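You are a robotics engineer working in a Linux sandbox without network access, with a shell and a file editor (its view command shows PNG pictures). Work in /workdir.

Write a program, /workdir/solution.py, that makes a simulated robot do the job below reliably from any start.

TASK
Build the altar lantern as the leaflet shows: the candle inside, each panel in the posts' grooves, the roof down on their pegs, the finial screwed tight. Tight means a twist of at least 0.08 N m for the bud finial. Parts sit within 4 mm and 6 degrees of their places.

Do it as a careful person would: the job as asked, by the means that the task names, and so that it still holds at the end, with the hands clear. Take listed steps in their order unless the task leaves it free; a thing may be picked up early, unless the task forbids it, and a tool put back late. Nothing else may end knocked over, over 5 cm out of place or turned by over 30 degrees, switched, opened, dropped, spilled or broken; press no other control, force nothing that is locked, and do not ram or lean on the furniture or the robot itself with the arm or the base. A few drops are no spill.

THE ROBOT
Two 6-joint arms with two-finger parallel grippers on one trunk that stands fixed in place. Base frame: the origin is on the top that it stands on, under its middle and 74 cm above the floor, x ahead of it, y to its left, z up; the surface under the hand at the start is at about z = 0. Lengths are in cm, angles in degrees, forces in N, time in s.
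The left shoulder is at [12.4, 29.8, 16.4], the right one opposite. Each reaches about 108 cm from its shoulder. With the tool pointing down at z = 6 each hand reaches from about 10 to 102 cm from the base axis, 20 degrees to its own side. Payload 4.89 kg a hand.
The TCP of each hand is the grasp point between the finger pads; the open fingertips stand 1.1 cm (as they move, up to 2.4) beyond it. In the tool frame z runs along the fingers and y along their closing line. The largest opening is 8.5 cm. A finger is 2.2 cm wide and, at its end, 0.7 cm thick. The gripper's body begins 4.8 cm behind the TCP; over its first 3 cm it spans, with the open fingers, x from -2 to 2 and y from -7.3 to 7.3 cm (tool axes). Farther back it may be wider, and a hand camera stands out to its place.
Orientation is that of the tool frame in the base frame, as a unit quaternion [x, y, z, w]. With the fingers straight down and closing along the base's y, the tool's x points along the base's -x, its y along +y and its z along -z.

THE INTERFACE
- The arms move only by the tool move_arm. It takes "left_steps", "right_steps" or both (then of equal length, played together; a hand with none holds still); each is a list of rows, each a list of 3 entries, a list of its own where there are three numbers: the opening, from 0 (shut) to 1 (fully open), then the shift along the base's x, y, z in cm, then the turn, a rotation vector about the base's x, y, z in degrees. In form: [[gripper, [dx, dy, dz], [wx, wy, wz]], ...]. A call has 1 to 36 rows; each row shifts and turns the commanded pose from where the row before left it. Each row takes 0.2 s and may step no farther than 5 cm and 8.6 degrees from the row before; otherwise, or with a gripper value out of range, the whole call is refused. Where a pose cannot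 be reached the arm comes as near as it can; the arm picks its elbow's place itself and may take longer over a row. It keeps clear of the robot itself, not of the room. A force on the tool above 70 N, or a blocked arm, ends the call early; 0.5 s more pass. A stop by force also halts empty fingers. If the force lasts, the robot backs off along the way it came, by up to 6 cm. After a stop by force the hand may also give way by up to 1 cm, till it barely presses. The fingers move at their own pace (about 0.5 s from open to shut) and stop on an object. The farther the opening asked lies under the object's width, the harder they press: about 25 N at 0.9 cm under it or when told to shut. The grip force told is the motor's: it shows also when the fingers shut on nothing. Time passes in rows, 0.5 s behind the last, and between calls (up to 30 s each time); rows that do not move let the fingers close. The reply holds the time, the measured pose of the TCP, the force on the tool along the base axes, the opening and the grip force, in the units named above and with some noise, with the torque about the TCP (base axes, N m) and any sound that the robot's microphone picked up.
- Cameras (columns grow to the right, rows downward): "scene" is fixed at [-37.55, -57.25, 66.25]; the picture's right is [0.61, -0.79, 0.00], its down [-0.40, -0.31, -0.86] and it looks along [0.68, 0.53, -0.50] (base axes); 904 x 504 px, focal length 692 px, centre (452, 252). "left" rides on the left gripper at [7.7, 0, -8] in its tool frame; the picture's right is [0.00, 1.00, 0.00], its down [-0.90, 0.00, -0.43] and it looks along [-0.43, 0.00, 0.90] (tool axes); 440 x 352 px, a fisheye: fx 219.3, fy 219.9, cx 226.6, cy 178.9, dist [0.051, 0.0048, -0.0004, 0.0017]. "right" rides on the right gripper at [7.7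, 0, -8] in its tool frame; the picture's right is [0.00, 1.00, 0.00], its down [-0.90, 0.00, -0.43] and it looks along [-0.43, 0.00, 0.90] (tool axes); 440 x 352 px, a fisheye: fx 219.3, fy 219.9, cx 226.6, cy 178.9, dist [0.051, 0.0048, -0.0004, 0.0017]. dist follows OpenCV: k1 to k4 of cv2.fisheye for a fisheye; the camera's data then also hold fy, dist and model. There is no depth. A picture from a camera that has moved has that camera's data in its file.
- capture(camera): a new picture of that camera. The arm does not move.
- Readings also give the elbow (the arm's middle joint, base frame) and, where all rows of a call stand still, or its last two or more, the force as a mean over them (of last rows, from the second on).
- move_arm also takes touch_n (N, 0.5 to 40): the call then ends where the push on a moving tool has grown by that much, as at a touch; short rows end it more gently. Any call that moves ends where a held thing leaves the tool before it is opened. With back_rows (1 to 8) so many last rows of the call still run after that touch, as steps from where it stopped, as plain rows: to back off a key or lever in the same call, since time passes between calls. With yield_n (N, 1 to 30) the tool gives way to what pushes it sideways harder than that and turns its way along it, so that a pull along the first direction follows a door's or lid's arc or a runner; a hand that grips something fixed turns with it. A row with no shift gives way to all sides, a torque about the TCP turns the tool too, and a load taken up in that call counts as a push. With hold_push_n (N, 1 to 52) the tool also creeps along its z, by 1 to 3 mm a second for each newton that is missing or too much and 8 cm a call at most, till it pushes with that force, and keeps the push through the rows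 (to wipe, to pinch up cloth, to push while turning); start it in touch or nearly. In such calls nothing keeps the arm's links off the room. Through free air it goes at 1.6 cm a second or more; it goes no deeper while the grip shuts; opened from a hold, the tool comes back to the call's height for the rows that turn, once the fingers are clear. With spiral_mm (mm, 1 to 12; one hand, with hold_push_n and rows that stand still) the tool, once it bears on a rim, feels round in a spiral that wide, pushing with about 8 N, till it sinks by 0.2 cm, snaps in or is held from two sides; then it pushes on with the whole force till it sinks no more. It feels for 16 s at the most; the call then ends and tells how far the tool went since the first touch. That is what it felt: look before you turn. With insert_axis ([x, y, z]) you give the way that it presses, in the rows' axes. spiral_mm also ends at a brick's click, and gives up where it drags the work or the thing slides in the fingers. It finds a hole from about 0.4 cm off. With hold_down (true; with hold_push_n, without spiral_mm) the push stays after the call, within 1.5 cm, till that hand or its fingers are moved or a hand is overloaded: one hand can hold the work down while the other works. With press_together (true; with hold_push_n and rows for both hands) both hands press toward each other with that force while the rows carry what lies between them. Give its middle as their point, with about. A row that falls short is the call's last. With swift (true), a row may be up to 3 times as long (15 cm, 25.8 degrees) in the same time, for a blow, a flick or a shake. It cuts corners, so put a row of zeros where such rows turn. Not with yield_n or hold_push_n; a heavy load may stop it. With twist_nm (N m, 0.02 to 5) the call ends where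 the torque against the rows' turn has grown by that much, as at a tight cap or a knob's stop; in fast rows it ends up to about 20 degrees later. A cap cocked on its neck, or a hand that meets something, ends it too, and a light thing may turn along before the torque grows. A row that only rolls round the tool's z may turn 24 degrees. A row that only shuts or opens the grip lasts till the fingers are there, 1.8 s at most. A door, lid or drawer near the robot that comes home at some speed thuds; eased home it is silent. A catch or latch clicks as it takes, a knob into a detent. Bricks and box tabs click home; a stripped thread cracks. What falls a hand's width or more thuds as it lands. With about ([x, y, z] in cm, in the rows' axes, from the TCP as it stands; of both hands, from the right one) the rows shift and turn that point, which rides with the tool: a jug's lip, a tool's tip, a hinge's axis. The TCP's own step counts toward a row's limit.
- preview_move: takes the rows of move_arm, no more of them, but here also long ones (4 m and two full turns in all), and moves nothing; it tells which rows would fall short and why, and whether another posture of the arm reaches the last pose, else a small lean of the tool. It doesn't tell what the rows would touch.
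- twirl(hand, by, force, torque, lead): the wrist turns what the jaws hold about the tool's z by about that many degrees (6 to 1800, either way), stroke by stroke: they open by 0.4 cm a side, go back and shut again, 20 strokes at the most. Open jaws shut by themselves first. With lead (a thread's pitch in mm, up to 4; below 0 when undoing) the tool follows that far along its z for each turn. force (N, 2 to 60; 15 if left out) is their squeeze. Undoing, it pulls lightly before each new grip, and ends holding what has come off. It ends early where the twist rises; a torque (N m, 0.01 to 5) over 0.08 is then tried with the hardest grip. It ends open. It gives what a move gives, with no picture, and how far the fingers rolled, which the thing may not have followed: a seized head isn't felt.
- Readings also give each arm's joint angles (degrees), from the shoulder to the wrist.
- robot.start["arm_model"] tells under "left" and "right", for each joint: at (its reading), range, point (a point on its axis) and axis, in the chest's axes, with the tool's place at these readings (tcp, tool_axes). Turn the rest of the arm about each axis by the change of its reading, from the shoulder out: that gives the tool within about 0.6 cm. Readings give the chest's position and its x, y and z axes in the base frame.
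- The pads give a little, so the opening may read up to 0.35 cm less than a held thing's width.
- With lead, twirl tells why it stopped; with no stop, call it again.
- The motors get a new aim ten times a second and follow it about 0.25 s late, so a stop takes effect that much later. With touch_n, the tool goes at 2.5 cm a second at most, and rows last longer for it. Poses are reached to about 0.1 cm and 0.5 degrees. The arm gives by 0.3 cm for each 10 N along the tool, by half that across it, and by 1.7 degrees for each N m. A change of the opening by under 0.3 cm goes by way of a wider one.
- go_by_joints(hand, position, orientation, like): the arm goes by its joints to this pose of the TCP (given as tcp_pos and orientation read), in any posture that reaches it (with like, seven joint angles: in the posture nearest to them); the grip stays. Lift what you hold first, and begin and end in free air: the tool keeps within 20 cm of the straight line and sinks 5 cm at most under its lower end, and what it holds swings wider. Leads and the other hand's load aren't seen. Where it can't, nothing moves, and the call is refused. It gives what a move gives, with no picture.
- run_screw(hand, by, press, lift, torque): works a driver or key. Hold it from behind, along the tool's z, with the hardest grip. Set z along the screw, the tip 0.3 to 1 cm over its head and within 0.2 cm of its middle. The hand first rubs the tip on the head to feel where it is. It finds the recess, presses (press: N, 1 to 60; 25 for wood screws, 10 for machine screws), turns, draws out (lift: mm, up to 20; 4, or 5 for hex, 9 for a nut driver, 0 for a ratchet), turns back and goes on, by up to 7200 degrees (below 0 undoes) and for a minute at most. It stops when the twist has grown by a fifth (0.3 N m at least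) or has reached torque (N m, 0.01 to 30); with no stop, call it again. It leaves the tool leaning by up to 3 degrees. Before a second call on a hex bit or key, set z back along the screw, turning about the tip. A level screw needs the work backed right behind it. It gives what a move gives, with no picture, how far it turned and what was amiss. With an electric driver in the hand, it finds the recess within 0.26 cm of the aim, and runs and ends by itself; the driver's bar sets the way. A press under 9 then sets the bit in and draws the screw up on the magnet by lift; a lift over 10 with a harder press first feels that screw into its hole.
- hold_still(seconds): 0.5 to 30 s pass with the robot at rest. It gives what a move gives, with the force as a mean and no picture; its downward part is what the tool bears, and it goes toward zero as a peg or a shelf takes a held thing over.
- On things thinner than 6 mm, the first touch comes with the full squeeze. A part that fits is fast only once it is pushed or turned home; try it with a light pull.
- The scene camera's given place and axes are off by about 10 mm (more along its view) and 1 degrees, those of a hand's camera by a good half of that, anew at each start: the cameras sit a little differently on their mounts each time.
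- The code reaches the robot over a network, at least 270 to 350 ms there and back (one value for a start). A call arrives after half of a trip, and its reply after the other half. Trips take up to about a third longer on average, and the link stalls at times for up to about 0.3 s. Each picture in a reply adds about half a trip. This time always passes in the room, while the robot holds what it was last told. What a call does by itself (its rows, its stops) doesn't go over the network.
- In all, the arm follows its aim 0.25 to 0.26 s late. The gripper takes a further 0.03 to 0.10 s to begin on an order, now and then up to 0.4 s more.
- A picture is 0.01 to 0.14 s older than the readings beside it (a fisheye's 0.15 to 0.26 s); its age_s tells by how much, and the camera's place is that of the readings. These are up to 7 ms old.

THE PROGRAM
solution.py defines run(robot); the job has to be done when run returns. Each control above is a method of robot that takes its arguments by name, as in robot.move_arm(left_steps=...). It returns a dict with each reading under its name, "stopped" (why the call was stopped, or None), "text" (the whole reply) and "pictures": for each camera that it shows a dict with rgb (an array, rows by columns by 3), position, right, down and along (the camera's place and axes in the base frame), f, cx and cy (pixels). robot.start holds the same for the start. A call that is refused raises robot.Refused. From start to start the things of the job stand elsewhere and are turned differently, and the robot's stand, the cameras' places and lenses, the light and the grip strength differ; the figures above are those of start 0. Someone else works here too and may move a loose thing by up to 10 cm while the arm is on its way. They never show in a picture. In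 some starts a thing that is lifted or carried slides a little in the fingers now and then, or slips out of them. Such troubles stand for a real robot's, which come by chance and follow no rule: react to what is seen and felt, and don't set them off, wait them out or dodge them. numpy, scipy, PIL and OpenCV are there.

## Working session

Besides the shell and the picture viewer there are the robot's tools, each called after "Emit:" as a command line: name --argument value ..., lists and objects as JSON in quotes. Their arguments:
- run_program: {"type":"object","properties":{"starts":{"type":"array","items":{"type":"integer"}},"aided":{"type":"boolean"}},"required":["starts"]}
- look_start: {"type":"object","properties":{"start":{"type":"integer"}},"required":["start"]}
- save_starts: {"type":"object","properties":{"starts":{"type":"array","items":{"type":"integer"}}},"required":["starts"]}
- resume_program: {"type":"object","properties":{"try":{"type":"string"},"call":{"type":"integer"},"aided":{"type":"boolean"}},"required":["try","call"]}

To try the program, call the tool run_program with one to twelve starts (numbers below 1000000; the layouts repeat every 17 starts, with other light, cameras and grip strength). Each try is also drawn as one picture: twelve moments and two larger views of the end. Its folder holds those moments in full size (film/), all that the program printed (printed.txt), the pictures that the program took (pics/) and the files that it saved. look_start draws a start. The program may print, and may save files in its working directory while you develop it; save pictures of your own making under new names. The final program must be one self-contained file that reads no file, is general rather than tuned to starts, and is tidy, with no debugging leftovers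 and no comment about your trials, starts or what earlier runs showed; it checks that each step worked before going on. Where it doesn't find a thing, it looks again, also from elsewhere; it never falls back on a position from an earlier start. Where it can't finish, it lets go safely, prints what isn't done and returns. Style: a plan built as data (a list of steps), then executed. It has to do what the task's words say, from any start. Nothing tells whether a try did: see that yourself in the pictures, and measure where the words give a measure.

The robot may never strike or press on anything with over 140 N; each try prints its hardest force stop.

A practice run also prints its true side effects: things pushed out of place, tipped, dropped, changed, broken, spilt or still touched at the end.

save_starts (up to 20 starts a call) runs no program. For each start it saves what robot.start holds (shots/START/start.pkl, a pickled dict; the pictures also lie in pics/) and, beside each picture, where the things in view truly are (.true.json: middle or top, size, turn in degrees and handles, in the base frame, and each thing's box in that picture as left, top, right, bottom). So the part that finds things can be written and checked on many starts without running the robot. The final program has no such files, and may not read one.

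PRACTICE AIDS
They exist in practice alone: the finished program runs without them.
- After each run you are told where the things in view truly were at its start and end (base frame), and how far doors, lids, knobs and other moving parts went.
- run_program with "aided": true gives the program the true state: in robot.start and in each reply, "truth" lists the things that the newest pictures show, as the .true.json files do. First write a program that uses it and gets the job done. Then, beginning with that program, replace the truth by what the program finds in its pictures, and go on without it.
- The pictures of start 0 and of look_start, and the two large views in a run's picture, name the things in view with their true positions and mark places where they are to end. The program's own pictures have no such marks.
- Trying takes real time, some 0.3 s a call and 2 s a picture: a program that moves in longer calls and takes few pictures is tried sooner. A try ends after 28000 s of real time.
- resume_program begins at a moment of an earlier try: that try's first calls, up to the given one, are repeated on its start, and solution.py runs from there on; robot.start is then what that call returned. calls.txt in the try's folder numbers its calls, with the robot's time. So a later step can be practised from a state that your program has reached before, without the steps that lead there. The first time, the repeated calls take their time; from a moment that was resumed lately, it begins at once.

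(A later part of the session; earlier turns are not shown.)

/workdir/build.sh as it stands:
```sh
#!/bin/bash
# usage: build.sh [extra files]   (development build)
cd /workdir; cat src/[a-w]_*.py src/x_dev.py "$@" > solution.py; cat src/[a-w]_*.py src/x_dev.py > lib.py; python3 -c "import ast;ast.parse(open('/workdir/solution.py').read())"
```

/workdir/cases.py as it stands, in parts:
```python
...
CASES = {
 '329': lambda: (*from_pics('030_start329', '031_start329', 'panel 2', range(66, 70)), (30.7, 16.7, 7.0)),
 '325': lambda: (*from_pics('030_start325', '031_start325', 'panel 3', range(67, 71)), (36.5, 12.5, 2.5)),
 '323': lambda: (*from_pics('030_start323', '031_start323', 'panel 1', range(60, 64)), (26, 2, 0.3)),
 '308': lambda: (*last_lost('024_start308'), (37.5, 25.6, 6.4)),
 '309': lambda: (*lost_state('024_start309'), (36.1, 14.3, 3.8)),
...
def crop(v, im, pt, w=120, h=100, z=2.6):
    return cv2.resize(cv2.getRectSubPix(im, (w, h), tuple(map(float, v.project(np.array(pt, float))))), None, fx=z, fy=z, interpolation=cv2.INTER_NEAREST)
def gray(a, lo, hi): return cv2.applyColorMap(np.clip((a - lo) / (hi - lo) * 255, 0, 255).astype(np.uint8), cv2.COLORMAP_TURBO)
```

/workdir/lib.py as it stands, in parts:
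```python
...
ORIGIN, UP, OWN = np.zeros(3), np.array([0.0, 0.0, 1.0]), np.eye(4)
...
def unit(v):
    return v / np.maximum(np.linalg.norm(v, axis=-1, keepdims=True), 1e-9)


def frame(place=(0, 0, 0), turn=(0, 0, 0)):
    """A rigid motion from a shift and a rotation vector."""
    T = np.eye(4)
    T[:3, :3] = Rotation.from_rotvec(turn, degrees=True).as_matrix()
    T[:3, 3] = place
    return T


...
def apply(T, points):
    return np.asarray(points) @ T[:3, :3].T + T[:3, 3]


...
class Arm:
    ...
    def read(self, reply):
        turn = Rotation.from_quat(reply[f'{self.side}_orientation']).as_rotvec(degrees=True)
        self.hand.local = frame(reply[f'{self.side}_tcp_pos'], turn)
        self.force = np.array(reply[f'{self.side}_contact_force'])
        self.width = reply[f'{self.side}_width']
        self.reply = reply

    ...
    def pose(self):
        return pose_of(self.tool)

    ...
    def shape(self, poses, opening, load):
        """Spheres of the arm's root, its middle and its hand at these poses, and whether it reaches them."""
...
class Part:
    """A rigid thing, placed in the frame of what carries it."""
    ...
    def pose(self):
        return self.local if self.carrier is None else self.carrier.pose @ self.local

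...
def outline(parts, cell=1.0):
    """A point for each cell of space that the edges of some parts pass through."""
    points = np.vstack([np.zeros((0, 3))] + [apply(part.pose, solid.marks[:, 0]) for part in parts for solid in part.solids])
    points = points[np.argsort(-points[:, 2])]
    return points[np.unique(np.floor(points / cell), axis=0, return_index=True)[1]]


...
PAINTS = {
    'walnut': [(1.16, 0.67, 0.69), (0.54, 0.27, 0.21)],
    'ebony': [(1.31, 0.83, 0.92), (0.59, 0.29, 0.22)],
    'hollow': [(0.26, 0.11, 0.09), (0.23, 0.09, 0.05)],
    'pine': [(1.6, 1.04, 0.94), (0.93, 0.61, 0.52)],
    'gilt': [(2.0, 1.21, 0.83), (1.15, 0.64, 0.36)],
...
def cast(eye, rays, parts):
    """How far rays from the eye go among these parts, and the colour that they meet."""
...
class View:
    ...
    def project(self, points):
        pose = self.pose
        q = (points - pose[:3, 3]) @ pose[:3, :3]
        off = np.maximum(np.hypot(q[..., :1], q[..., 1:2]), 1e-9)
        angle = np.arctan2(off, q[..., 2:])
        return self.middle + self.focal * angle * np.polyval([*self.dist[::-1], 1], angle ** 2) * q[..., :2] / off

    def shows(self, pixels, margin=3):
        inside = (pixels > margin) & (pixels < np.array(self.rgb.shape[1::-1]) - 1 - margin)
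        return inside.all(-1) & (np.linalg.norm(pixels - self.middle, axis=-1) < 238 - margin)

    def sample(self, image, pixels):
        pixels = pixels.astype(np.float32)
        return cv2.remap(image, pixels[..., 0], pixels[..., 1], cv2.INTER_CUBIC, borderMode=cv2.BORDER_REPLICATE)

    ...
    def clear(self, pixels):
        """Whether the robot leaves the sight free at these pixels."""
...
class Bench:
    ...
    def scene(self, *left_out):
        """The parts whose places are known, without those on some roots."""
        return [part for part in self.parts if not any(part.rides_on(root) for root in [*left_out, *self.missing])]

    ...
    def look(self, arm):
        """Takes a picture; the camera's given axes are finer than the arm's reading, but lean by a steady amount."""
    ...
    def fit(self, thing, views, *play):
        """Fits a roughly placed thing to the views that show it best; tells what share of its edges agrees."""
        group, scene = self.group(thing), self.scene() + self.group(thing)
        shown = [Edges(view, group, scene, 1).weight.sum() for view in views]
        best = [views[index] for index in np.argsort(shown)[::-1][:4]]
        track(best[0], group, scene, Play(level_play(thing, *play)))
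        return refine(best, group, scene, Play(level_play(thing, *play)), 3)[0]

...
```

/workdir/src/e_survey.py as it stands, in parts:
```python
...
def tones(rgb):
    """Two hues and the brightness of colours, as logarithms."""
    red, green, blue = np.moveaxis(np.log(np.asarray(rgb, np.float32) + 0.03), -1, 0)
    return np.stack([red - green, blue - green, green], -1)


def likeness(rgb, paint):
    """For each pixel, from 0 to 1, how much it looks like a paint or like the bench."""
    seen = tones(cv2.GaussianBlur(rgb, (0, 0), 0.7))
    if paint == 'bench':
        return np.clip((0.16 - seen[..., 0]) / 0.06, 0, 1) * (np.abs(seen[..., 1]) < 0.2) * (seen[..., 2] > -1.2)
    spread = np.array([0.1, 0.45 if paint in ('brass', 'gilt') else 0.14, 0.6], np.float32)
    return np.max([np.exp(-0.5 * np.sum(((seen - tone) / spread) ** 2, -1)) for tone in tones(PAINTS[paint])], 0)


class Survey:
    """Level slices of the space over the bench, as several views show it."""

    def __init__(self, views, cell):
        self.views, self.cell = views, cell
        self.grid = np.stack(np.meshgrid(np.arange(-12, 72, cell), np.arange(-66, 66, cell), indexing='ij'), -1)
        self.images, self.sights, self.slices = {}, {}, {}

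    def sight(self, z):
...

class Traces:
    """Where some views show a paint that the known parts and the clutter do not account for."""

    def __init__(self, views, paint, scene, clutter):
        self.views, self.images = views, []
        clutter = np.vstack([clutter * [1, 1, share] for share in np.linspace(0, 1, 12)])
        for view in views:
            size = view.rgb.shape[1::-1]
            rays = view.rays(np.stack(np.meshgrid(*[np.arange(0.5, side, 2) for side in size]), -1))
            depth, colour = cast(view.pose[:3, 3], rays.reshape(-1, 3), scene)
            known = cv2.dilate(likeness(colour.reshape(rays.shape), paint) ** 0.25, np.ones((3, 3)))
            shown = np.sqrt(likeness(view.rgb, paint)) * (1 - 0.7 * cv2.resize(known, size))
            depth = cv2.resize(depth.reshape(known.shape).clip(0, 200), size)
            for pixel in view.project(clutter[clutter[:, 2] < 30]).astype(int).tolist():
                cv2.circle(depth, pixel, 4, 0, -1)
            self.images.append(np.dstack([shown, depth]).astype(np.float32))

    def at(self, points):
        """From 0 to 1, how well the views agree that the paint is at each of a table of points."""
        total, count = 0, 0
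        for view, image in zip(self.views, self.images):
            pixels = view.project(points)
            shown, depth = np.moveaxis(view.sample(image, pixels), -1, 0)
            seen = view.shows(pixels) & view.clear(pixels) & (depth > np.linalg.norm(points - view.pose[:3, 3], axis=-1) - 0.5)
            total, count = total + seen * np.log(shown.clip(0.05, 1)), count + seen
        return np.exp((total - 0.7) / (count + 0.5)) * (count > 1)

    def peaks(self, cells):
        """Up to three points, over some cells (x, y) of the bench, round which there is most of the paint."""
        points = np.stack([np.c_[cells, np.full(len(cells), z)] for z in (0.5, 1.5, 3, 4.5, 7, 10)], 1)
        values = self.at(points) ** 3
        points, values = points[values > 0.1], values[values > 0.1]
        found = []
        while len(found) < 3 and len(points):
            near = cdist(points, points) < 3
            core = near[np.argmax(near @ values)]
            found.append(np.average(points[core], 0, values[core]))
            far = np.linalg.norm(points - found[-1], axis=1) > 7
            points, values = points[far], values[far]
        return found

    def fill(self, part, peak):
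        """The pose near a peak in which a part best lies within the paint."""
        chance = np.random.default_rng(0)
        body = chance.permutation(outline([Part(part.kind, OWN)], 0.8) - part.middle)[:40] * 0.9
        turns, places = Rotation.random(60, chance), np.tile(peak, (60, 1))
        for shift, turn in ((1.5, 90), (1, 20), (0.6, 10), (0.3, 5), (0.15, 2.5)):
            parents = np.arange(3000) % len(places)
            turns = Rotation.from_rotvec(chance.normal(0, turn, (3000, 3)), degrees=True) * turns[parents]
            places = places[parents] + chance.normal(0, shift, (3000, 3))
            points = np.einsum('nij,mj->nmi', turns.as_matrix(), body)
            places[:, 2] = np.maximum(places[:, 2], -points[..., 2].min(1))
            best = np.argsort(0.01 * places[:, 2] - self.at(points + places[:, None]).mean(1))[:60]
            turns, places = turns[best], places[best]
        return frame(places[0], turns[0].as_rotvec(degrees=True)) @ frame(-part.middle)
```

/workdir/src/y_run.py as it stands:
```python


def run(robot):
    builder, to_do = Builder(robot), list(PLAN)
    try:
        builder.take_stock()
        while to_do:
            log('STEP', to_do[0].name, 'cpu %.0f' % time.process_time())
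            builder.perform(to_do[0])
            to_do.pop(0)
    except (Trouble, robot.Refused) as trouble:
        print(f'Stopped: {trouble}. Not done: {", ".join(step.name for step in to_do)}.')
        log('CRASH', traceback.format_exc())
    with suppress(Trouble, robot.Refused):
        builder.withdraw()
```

View /workdir/view/a.png

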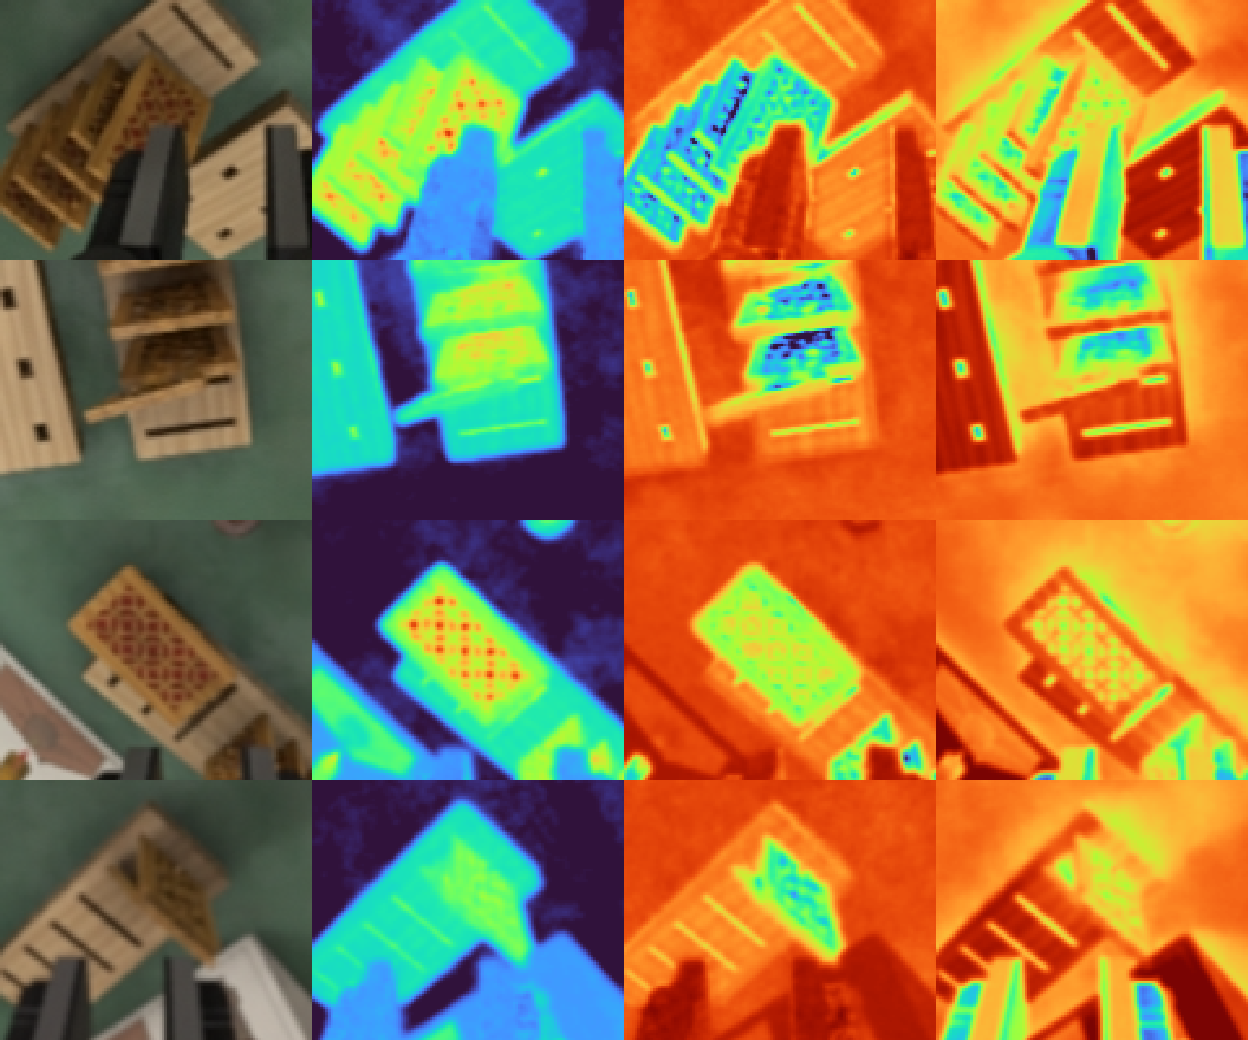

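```bash
cd /workdir; cp -r src src_030; python3 - <<'EOF'
s = open('src/e_survey.py').read()
i = s.index('class Traces:')
s = s[:i] + '''class Traces:
    """How much better (up to 1) or worse (down to -1) a paint accounts for each pixel of some views than the known parts do."""

    def __init__(self, views, paint, scene, clutter):
        self.views, self.images = views, []
        clutter = np.vstack([clutter * [1, 1, share] for share in np.linspace(0, 1, 12)])
        for view in views:
            size = view.rgb.shape[1::-1]
            pixels = np.stack(np.meshgrid(*[np.arange(0.5, side, 2) for side in size]), -1)
            depth, colour = cast(view.pose[:3, 3], view.rays(pixels).reshape(-1, 3), scene)
            depth, colour = depth.reshape(pixels.shape[:2]).clip(0, 200), colour.reshape(*pixels.shape[:2], 3)
            same = cv2.dilate((colour[..., None, :] == PAINTS[paint]).all(-1).any(-1).astype(np.float32), np.ones((2, 2)))
            heeded = cv2.resize((1 - same) * view.clear(pixels) * view.shows(pixels), size)
            mine = likeness(view.rgb, paint, 1.2)
            known = nearness(tones(cv2.GaussianBlur(view.rgb, (0, 0), 1.2)), tones(cv2.resize(colour, size))) + 0.05
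            depth = cv2.resize(depth, size)
            for pixel in view.project(clutter[clutter[:, 2] < 30]).astype(int).tolist():
                cv2.circle(depth, pixel, 4, 0, -1)
            self.images.append(np.dstack([heeded * (mine - known) / (mine + known), depth]).astype(np.float32))

    def at(self, points):
        """What each view says for the paint at each of a table of points."""
        gains = []
        for view, image in zip(self.views, self.images):
            gain, depth = np.moveaxis(view.sample(image, view.project(points)), -1, 0)
            gains.append(gain * (depth > np.linalg.norm(points - view.pose[:3, 3], axis=-1) - 0.5))
        return np.array(gains)

    def peaks(self, cells):
        """Up to three points, over some cells (x, y) of the bench, round which there is most of the paint."""
        points = np.stack([np.c_[cells, np.full(len(cells), z)] for z in (0.5, 1.5, 3, 4.5, 7, 10)], 1)
        gains = self.at(points)
        values = (gains + 2 * np.minimum(gains, 0)).sum(0) - gains.max(0)
        points, values = points[values > 0.2], values[values > 0.2]
        found = []
        while len(found) < 3 and len(points):
            near = cdist(points, points) < 3
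            core = near[np.argmax(near @ values)]
            found.append(np.average(points[core], 0, values[core]))
            far = np.linalg.norm(points - found[-1], axis=1) > 7
            points, values = points[far], values[far]
        return found

    def merits(self, part, turns, places):
        """How much of the views a part accounts for with its middle at each of some places, turned by these matrices."""
        chance = np.random.default_rng(0)
        body = chance.permutation(outline([Part(part.kind, OWN)], 0.5) - part.middle)[:60]
        body *= np.sqrt(np.linspace(0.05, 1, len(body)))[:, None]
        size = np.ptp(part.corners, axis=0)
        rays = unit(places - np.array([view.pose[:3, 3] for view in self.views])[:, None])
        areas = np.abs(np.einsum('vni,nij->vnj', rays, turns)) @ (size.prod() / size)
        return np.sum(areas * self.at(np.einsum('nij,mj->nmi', turns, body) + places[:, None]).mean(2), 0)

    def fill(self, part, peak):
        """The pose near a peak in which a part best accounts for the views."""
        chance = np.random.default_rng(0)
        turns, places = Rotation.random(60, chance), np.tile(peak, (60, 1))
        for shift, turn in ((2, 90), (1.2, 30), (1, 15), (0.6, 10), (0.3, 5), (0.15, 2.5)):
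            parents = np.arange(3000) % len(places)
            turns = Rotation.from_rotvec(chance.normal(0, turn, (3000, 3)), degrees=True) * turns[parents]
            places = places[parents] + chance.normal(0, shift, (3000, 3))
            places[:, 2] = np.maximum(places[:, 2], -(turns.as_matrix()[:, 2] @ (part.corners - part.middle).T).min(1))
            best = np.argsort(-self.merits(part, turns.as_matrix(), places))[:60]
            turns, places = turns[best], places[best]
        return frame(places[0], turns[0].as_rotvec(degrees=True)) @ frame(-part.middle)
'''
a = s.index('def likeness'); b = s.index('class Survey')
s = s[:a] + '''def nearness(seen, tone, yellow=0.14):
    """From 0 to 1, how near some tones are to others; metals vary more in how yellow they look."""
    return np.exp(-0.5 * np.sum(((seen - tone) / np.array([0.1, yellow, 0.6], np.float32)) ** 2, -1))


def likeness(rgb, paint, blur=0.7):
    """For each pixel, from 0 to 1, how much it looks like a paint or like the bench."""
    seen = tones(cv2.GaussianBlur(rgb, (0, 0), blur))
    if paint == 'bench':
        return np.clip((0.16 - seen[..., 0]) / 0.06, 0, 1) * (np.abs(seen[..., 1]) < 0.2) * (seen[..., 2] > -1.2)
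    return np.max([nearness(seen, tone, 0.45 if paint in ('brass', 'gilt') else 0.14) for tone in tones(PAINTS[paint])], 0)


''' + s[b:]
open('src/e_survey.py', 'w').write(s)
EOF
./build.sh src/y_run.py src/z_dev.py
cat > t25.py <<'EOF'
from cases import *
rows=[]
for name in sys.argv[1:]:
    b,part,V,c=CASES[name](); t=time.time(); tr=Traces(V,part.solids[0].paint,b.scene(),b.clutter)
    P=tr.peaks(b.cells); print(name,'true',c,'peaks',*P)
    ims=[gray(im[...,0],-1,1) for im in tr.images]
    for k,p in enumerate(P):
        part.local=tr.fill(part,p); m=lambda:tr.merits(part,part.pose[None,:3,:3],apply(part.pose,part.middle)[None])[0]
        print('   fill',apply(part.pose,part.middle),part.pose[:3,2],'%.1f'%m(),end=' ')
        if k==0:
            for v,im in zip(V,ims):
                for q in v.project(outline([part],0.4)): cv2.circle(im,tuple(q.round().astype(int)),0,(255,255,255))
        s=b.fit(part,V,0.4,4,0.4,4); print('fit %.2f'%s,apply(part.pose,part.middle),part.pose[:3,2],'%.1f'%m())
    print('   time %.0f'%(time.time()-t))
    rows.append(np.hstack([crop(v,im,c,z=2) for v,im in zip(V,ims)]))
cv2.imwrite('view/a.png',np.vstack(rows))
EOF
OMP_NUM_THREADS=1 python3 t25.py 329 325 323 308 309 307 p306
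```

```text
329 true (30.7, 16.7, 7.0) peaks [31.37 15.53  3.38] [20.53 -5.17  5.08] [ -8.   -17.67   4.5 ]
   fill [31.23 16.36  5.39] [-0.22 -0.43 -0.87] 26.0 fit 0.34 [32.15 16.16  4.98] [-0.38 -0.4  -0.83] 14.8
   fill [20.51 -4.52  4.17] [-0.96 -0.29 -0.  ] 14.4 fit 0.37 [21.66 -4.41  4.16] [-0.95 -0.3   0.11] 3.0
   fill [-11.97 -19.99   3.21] [-0.19  0.98  0.06] 25.6 fit 0.67 [-11.98 -20.97   3.08] [-0.12  0.98 -0.13] 17.4
   time 6
325 true (36.5, 12.5, 2.5) peaks [37.07 15.24  3.96] [35.28  8.3   1.61] [ 28.8 -15.    1.5]
   fill [36.51 12.32  2.76] [0.07 1.   0.05] 119.4 fit 0.82 [36.49 12.27  2.63] [0.04 1.   0.  ] 118.4
   fill [36.56 13.41  2.53] [0.06 1.   0.07] 119.1 fit 0.82 [36.49 12.27  2.61] [0.04 1.   0.  ] 118.3
   fill [ 29.87 -20.61   1.6 ] [ 0.09 -0.97  0.25] 2.4 fit 0.96 [ 29.66 -20.23   2.03] [-0.08 -0.99  0.14] -12.5
   time 5
323 true (26, 2, 0.3) peaks [25.93  1.09  1.55] [13.  -9.   4.5] [32. -4.  3.]
   fill [25.49  0.62  0.51] [-0.44 -0.9   0.03] 174.0 fit 0.99 [25.45  0.68  0.26] [-0.48 -0.88  0.01] 172.1
   fill [15.92 -9.52  4.24] [ 0.81 -0.19 -0.56] 12.4 fit 0.36 [17.19 -8.59  4.38] [ 0.8  -0.17 -0.57] -11.6
   fill [25.72  0.44  1.23] [ 0.46  0.89 -0.07] 142.9 fit 0.99 [25.45  0.68  0.26] [ 0.48  0.88 -0.01] 170.9
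   time 5
308 true (37.5, 25.6, 6.4) peaks [38.   24.98  3.53] [37.45 -7.96  1.64] [ 32.86 -15.04   1.66]
   fill [37.65 25.04  5.14] [ 0.06 -0.31 -0.95] 39.1 fit 0.69 [37.51 25.29  5.6 ] [ 0.   -0.33 -0.94] 35.0
   fill [44.46 -9.19  6.85] [-0.11 -0.99  0.03] 0.0 fit 0.26 [44.15 -8.52  7.47] [-0.06 -1.    0.04] -3.6
   fill [ 32.32 -19.01   5.13] [-0.29  0.79  0.54] 2.1 fit 0.54 [ 32.05 -19.82   6.03] [-0.32  0.71  0.62] -0.9
   time 5
309 true (36.1, 14.3, 3.8) peaks [37.34 13.15  2.81] [-1.   -9.19  7.  ] [36.52 11.42 10.  ]
   fill [36.33 14.05  3.62] [-0.39  0.88 -0.28] 120.9 fit 0.90 [36.2  14.27  3.75] [-0.38  0.88 -0.29] 113.8
   fill [ -9.35 -10.59   3.08] [-0.84  0.23  0.5 ] 29.3 fit 0.41 [ -9.15 -11.25   3.12] [-0.87  0.18  0.46] 26.6
   fill [36.34 14.01  3.56] [-0.38  0.9  -0.22] 121.9 fit 0.89 [36.2  14.27  3.75] [-0.38  0.88 -0.29] 113.8
   time 5
307 true (31.3, 7.3, 1.4) peaks [39.54  5.14  1.25] [-9.05 -9.11  2.92] [-11.18 -46.72   1.4 ]
   fill [40.15  2.43  1.09] [-0.15  0.99  0.02] 97.8 fit 0.76 [40.16  1.96  0.94] [-0.17  0.98  0.01] 93.9
   fill [-10.72  -6.69   6.52] [-0.63  0.13  0.77] 27.8 fit 0.18 [-11.17  -6.03   7.65] [-0.69  0.03  0.73] 17.2
   fill [ -9.43 -44.91   3.38] [-0.44  0.77 -0.45] 49.0 fit 0.20 [ -8.85 -44.75   2.78] [-0.38  0.77 -0.51] 10.0
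   time 5
p306 true (45.4, 4.9, 1.0) peaks [32.01  9.03  2.47] [15.52 -7.56  4.5 ] [29.65  2.68  0.5 ]
   fill [31.13  7.26  1.36] [0.58 0.8  0.14] 159.8 fit 1.00 [31.34  7.33  1.38] [0.6  0.79 0.15] 155.5
   fill [14.8  -9.77  3.67] [-0.06  0.9   0.43] 13.9 fit 0.25 [ 14.33 -10.04   3.39] [-0.01  0.9   0.44] 5.5
   fill [31.7   7.52  1.08] [-0.61 -0.79 -0.11] 156.6 fit 1.00 [31.35  7.33  1.38] [-0.6  -0.79 -0.15] 152.4
   time 5
```

```bash
cd /workdir; ls; wc -l src/*.py; cat final.sh build.sh; cat faults.py
```

```text
build.sh
cal.pkl
cal1.py
cases.py
crops.py
data.py
dev.py
exp.py
exp_collect.py
faults.py
faults_old.py
final.sh
final_030.py
heldset.py
lib.py
mock.py
mont.py
moved.py
ov.py
ovl.py
pics
runs
rv.py
shots
solution.py
src
src_020
src_030
start0
summ.py
t.py
t1.py
t10.py
t11.py
t12.py
t13.py
t14.py
t15.py
t16.py
t17.py
t18.py
t19.py
t2.py
t20.py
t21.py
t22.py
t23.py
t24.py
t25.py
t3.py
t4.py
t5.py
t6.py
t7.py
t8.py
t9.py
view
where.py
    12 src/a_head.py
   354 src/b_arm.py
   135 src/c_shapes.py
   248 src/d_sight.py
   172 src/e_survey.py
   170 src/exp.py
   178 src/exp2.py
    15 src/exp3.py
   232 src/f_bench.py
   111 src/f_find.py
   394 src/g_build.py
    15 src/h_plan.py
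    26 src/x_dev.py
    15 src/y_run.py
    41 src/z_dev.py
  2118 total
#!/bin/bash
cd /workdir; cat src/[a-w]_*.py src/y_run.py | grep -vE '^\s*(log|trace|keep)\(' > solution.py
python3 -c "import ast;ast.parse(open('/workdir/solution.py').read())"; wc solution.py; grep -nE '\b(log|trace|keep|six|dump|truth|pickle)\b' solution.py
#!/bin/bash
# usage: build.sh [extra files]   (development build)
cd /workdir; cat src/[a-w]_*.py src/x_dev.py "$@" > solution.py; cat src/[a-w]_*.py src/x_dev.py > lib.py; python3 -c "import ast;ast.parse(open('/workdir/solution.py').read())"
FAULTS = {}
```

```bash
cd /workdir; cat src/e_survey.py
```

```text
# ---------------------------------------------------------------- finding things on the bench

def tones(rgb):
    """Two hues and the brightness of colours, as logarithms."""
    red, green, blue = np.moveaxis(np.log(np.asarray(rgb, np.float32) + 0.03), -1, 0)
    return np.stack([red - green, blue - green, green], -1)


def nearness(seen, tone, yellow=0.14):
    """From 0 to 1, how near some tones are to others; metals vary more in how yellow they look."""
    return np.exp(-0.5 * np.sum(((seen - tone) / np.array([0.1, yellow, 0.6], np.float32)) ** 2, -1))


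def likeness(rgb, paint, blur=0.7):
    """For each pixel, from 0 to 1, how much it looks like a paint or like the bench."""
    seen = tones(cv2.GaussianBlur(rgb, (0, 0), blur))
    if paint == 'bench':
        return np.clip((0.16 - seen[..., 0]) / 0.06, 0, 1) * (np.abs(seen[..., 1]) < 0.2) * (seen[..., 2] > -1.2)
    return np.max([nearness(seen, tone, 0.45 if paint in ('brass', 'gilt') else 0.14) for tone in tones(PAINTS[paint])], 0)


class Survey:
    """Level slices of the space over the bench, as several views show it."""

    def __init__(self, views, cell):
        self.views, self.cell = views, cell
        self.grid = np.stack(np.meshgrid(np.arange(-12, 72, cell), np.arange(-66, 66, cell), indexing='ij'), -1)
        self.images, self.sights, self.slices = {}, {}, {}

    def sight(self, z):
        """Where each view has the cells of a slice, and whether it sees them."""
        if z not in self.sights:
            points = np.dstack([self.grid, np.full(self.grid.shape[:2], z)])
            pixels = [view.project(points).astype(np.float32) for view in self.views]
            self.sights[z] = pixels, np.array([view.shows(p) & view.clear(p) for view, p in zip(self.views, pixels)])
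        return self.sights[z]

    def slice(self, z, paint):
        """How much of a paint the cells show; for the bench, how surely some view looks through them."""
        if paint not in self.images:
            self.images[paint] = [likeness(view.rgb, paint).astype(np.float32) for view in self.views]
        if (z, paint) not in self.slices:
            pixels, seen = self.sight(z)
            values = seen * np.array([view.sample(image, p) for view, image, p in zip(self.views, self.images[paint], pixels)])
            self.slices[z, paint] = values.max(0).clip(0, 1) if paint == 'bench' else values.sum(0) / seen.sum(0).clip(2)
        return self.slices[z, paint]

    def candidates(self, parts, levels, yaws, taken):
        """The places (score, pose) off some columns where a group of parts, led by its first, fits best."""
        span = np.arange(-13, 13.1, self.cell)
        window = np.stack(np.meshgrid(span, span, indexing='ij'), -1)
        scores = []
        for yaw in yaws:
            place = upright(0, 0, 0, yaw) @ np.linalg.inv(parts[0].pose)
            painted, free = [], []
            for z in levels:
                points = np.dstack([window, np.full(window.shape[:2], z), np.ones(window.shape[:2])])
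                gaps = {}
                for part in parts:
                    local = points @ np.linalg.inv(place @ part.pose).T
                    for solid in part.solids:
                        if solid.weight and solid.paint != 'hollow' and solid.corners[:, 2].min() < local[0, 0, 2] < solid.corners[:, 2].max():
                            gaps[solid.paint] = np.minimum(gaps.get(solid.paint, np.inf), (local @ solid.planes[1:-1].T).max(-1))
                for paint, gap in gaps.items():
                    painted.append(self.mean_under(self.slice(z, paint), gap < 0.05))
                gap = np.min(list(gaps.values()), 0)
                free.append(self.mean_under(self.slice(z, 'bench'), (gap > 0.9) & (gap < 2.2)))
                free.append(1 - self.mean_under(self.slice(z, 'bench'), gap < -0.2 + 0.3 * (gap.min() > -0.4)))
            scores.append(np.sqrt(np.prod(painted, 0).clip(0) ** (1 / len(painted))) * np.mean(free, 0) ** 2)
        best, turn = np.max(scores, 0), np.argmax(scores, 0)
        best[self.footprint(taken)] = 0
        found = []
        while len(found) < 3 and best.max() > max([0.2] + [0.8 * score for score, _ in found]):
            cell = np.unravel_index(best.argmax(), best.shape)
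            found.append((best[cell], upright(*self.grid[cell], 0, yaws[turn[cell]])))
            best[np.linalg.norm(self.grid - self.grid[cell], axis=-1) < 5] = 0
        return found

    @staticmethod
    def mean_under(values, mask):
        return cv2.filter2D(values.astype(np.float32), -1, mask.astype(np.float32) / mask.sum(), borderType=cv2.BORDER_CONSTANT)

    def footprint(self, columns):
        """The cells under and between some columns."""
        return binary_fill_holes(cKDTree(columns[:, :2]).query(self.grid)[0] < 1.6)

    def clutter(self, known, feet):
        """Columns (x, y, top) for what stands on the bench besides known columns and the robot, and for the wall."""
        x = self.grid[..., 0]
        other = ~self.footprint(known) & (cKDTree(feet).query(self.grid)[0] > 11) & (x > 2)
        top, standing = np.zeros(x.shape, np.float32), other
        for z in range(1, 31, 2):
            filled = standing & (self.slice(z, 'bench') < 0.5) & (self.sight(z)[1].sum(0) >= 2)
            filled = binary_opening(filled, np.ones((2, 2)))
            top[filled] = z + 2
            standing = binary_dilation(filled, np.ones((3, 3))) & other
        # No view passes close before the leaflet, which leans back; it rises no steeper than this.
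        for row in range(1, len(top)):
            top[row] = np.minimum(top[row], top[row - 1] + 2.5 * self.cell + 1.5 * (top[row - 1] == 0))
        wall = x[(self.slice(1, 'bench') > 0.5).sum(1) > 8].max()
        top[x >= wall] = 90
        outer = top > cv2.erode(top, np.ones((3, 3)))
        return np.c_[self.grid[outer], top[outer]]


class Traces:
    """How much better (up to 1) or worse (down to -1) a paint accounts for each pixel of some views than the known parts do."""

    def __init__(self, views, paint, scene, clutter):
        self.views, self.images = views, []
        clutter = np.vstack([clutter * [1, 1, share] for share in np.linspace(0, 1, 12)])
        for view in views:
            size = view.rgb.shape[1::-1]
            pixels = np.stack(np.meshgrid(*[np.arange(0.5, side, 2) for side in size]), -1)
            depth, colour = cast(view.pose[:3, 3], view.rays(pixels).reshape(-1, 3), scene)
            depth, colour = depth.reshape(pixels.shape[:2]).clip(0, 200), colour.reshape(*pixels.shape[:2], 3)
            same = cv2.dilate((colour[..., None, :] == PAINTS[paint]).all(-1).any(-1).astype(np.float32), np.ones((2, 2)))
            heeded = cv2.resize((1 - same) * view.clear(pixels) * view.shows(pixels), size)
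            mine = likeness(view.rgb, paint, 1.2)
            known = nearness(tones(cv2.GaussianBlur(view.rgb, (0, 0), 1.2)), tones(cv2.resize(colour, size))) + 0.05
            depth = cv2.resize(depth, size)
            for pixel in view.project(clutter[clutter[:, 2] < 30]).astype(int).tolist():
                cv2.circle(depth, pixel, 4, 0, -1)
            self.images.append(np.dstack([heeded * (mine - known) / (mine + known), depth]).astype(np.float32))

    def at(self, points):
        """What each view says for the paint at each of a table of points."""
        gains = []
        for view, image in zip(self.views, self.images):
            gain, depth = np.moveaxis(view.sample(image, view.project(points)), -1, 0)
            gains.append(gain * (depth > np.linalg.norm(points - view.pose[:3, 3], axis=-1) - 0.5))
        return np.array(gains)

    def peaks(self, cells):
        """Up to three points, over some cells (x, y) of the bench, round which there is most of the paint."""
        points = np.stack([np.c_[cells, np.full(len(cells), z)] for z in (0.5, 1.5, 3, 4.5, 7, 10)], 1)
        gains = self.at(points)
        values = (gains + 2 * np.minimum(gains, 0)).sum(0) - gains.max(0)
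        points, values = points[values > 0.2], values[values > 0.2]
        found = []
        while len(found) < 3 and len(points):
            near = cdist(points, points) < 3
            core = near[np.argmax(near @ values)]
            found.append(np.average(points[core], 0, values[core]))
            far = np.linalg.norm(points - found[-1], axis=1) > 7
            points, values = points[far], values[far]
        return found

    def merits(self, part, turns, places):
        """How much of the views a part accounts for with its middle at each of some places, turned by these matrices."""
        chance = np.random.default_rng(0)
        body = chance.permutation(outline([Part(part.kind, OWN)], 0.5) - part.middle)[:60]
        body *= np.sqrt(np.linspace(0.05, 1, len(body)))[:, None]
        size = np.ptp(part.corners, axis=0)
        rays = unit(places - np.array([view.pose[:3, 3] for view in self.views])[:, None])
        areas = np.abs(np.einsum('vni,nij->vnj', rays, turns)) @ (size.prod() / size)
        return np.sum(areas * self.at(np.einsum('nij,mj->nmi', turns, body) + places[:, None]).mean(2), 0)

    def fill(self, part, peak):
        """The pose near a peak in which a part best accounts for the views."""
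        chance = np.random.default_rng(0)
        turns, places = Rotation.random(60, chance), np.tile(peak, (60, 1))
        for shift, turn in ((2, 90), (1.2, 30), (1, 15), (0.6, 10), (0.3, 5), (0.15, 2.5)):
            parents = np.arange(3000) % len(places)
            turns = Rotation.from_rotvec(chance.normal(0, turn, (3000, 3)), degrees=True) * turns[parents]
            places = places[parents] + chance.normal(0, shift, (3000, 3))
            places[:, 2] = np.maximum(places[:, 2], -(turns.as_matrix()[:, 2] @ (part.corners - part.middle).T).min(1))
            best = np.argsort(-self.merits(part, turns.as_matrix(), places))[:60]
            turns, places = turns[best], places[best]
        return frame(places[0], turns[0].as_rotvec(degrees=True)) @ frame(-part.middle)
```

```bash
cd /workdir; cat src/f_find.py
```

```text
# ---------------------------------------------------------------- finding what was moved or dropped

# A seat is a place on something (None: the bench), and how far over it the part first meets its rim.
Seat = namedtuple('Seat', 'onto local entry')
LOOSE = ('candle', 'roof', 'finial')


def place_of(seat, spin=0):
    return (OWN if seat.onto is None else seat.onto.pose) @ seat.local @ upright(0, 0, 0, spin)


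def turned(part, pose, turn):
    """A pose of a part after a turn about its middle, in its own axes."""
    return pose @ frame(part.middle, turn) @ frame(-part.middle)


def on_bench(part, pose):
    """The same pose, raised or lowered until the part touches the bench."""
    return frame(-apply(pose, part.corners)[:, 2].min() * UP) @ pose


def lookalikes(part, pose):
    """Poses in which a part fills about the same space."""
    if part.kind in ('candle', 'finial'):
        here = frame(apply(pose, part.middle) - part.middle)
        return [on_bench(part, turned(part, here, turn)) for turn in (ORIGIN, *90 * heading(np.arange(0, 360, 30)))]
    spins = {'post': range(0, 360, 30), 'roof': (0, 20, 40), 'panel': (0,)}[part.kind]
    ends = [pose] if part.kind == 'panel' else [pose, turned(part, pose, (0, 180, 0))]
    return [turned(part, end, spin * UP) for end in ends for spin in spins]


def at_rest(part):
    """The pose near its own in which a part stands or lies flat on the bench, or None."""
    up = part.pose[2, :3]
    rest = UP if not part.lies else np.sign(up) * [0, 1, 0] if part.kind == 'panel' else unit(up * [1, 1, 0])
    pose = on_bench(part, turned(part, part.pose, np.degrees(np.cross(rest, up))))
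    off = np.linalg.norm(apply(pose, part.corners) - apply(part.pose, part.corners), axis=1).max()
    return pose if off < 0.6 and up @ rest > 0.95 else None


class Finder(Bench):
    """Looks for things that are not where they were."""

    def __init__(self, robot):
        super().__init__(robot)
        self.seats = {part: [Seat(part.carrier, part.local, part.carrier.corners[:, 2].max() - part.local[2, 3])]
                      if part.carrier else [] for part in self.parts}

    def seat_of(self, part):
        entries = [seat.entry for seat in self.seats[part] if seat.onto and seat.onto is part.carrier]
        return Seat(part.carrier, part.local, entries[-1] if entries else 0.3)

    def lose(self, part):
        part.hand_over(None)
        self.missing.append(part)

    def locate(self, part, views):
        """Places a part that has left the hand: on or in a seat that it has been at, or wherever it has fallen."""
        last, trials = part.local, []
        for part.local in map(place_of, self.seats[part]):
            trials.append((self.fit(part, views, 0.1, 2, 0.8, 0.5) + 0.1, part.local))
        log('locate seats', [round(float(t[0]), 2) for t in trials])
        if max(share for share, _ in trials) < 0.85:
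            traces = Traces(views, part.solids[0].paint, self.scene(), self.clutter)
            others = [apply(other.pose, other.middle) for other in self.scene()]
            for peak in traces.peaks(self.cells):
                for part.local in lookalikes(part, traces.fill(part, peak)):
                    share, rest = self.fit(part, views, 0.4, 4, 0.4, 4), at_rest(part)
                    if rest is not None:
                        part.local = rest
                        share = self.fit(part, views, 0.2, 2) + 0.05
                    if cdist([apply(part.pose, part.middle)], others).min() > 1.5:
                        trials.append((share, part.local))
                log('locate peak', peak, max(t[0] for t in trials))
        share, part.local = max(trials, key=lambda trial: trial[0])
        log('LOCATE', part.kind, round(float(share), 2), apply(part.pose, part.middle), part.pose[:3, 2])
        if share < 0.7:
            part.local = last
            return
        self.missing.remove(part)
        for seat in self.seats[part]:
            off = np.linalg.inv(place_of(seat)) @ part.pose
            if part.carrier is None and np.hypot(*off[:2, 3]) < 0.5 and -0.5 < off[2, 3] < seat.entry and off[2, 2] > 0.995:
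                part.carrier, part.local = seat.onto, seat.local @ frame(off[2, 3] * (off[2, 3] > 0.35) * UP)

    def search(self, thing):
        """Looks for a missing thing: round where it was, round its seats, and then all over the bench."""
        spots = []
        for x, y in [place[:2, 3] for place in (thing.pose, *map(place_of, self.seats[thing][::-1]))]:
            if all(np.hypot(x - spot[0][0], y - spot[0][1]) > 8 for spot in spots):
                spots.append([(x, y, yaw) for yaw in range(-135, 180, 90)])
        views = []
        for spot, distance in [*zip(spots, itertools.repeat(40)), (stations(1) + stations(-1), 48)]:
            views += self.look_round(self.active, spot, distance)
            if views and self.seats[thing]:
                self.locate(thing, views)
            elif views:
                self.find(views)
            if thing not in self.missing:
                return
        raise Trouble(f'the {thing.kind} is not to be found')

    def take_stock(self):
        """Explores the bench, and looks again for what that did not show."""
        views = self.explore()
        for thing in list(self.missing):
            if thing in self.missing:
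                self.search(thing)
            self.map_clutter(views)
```

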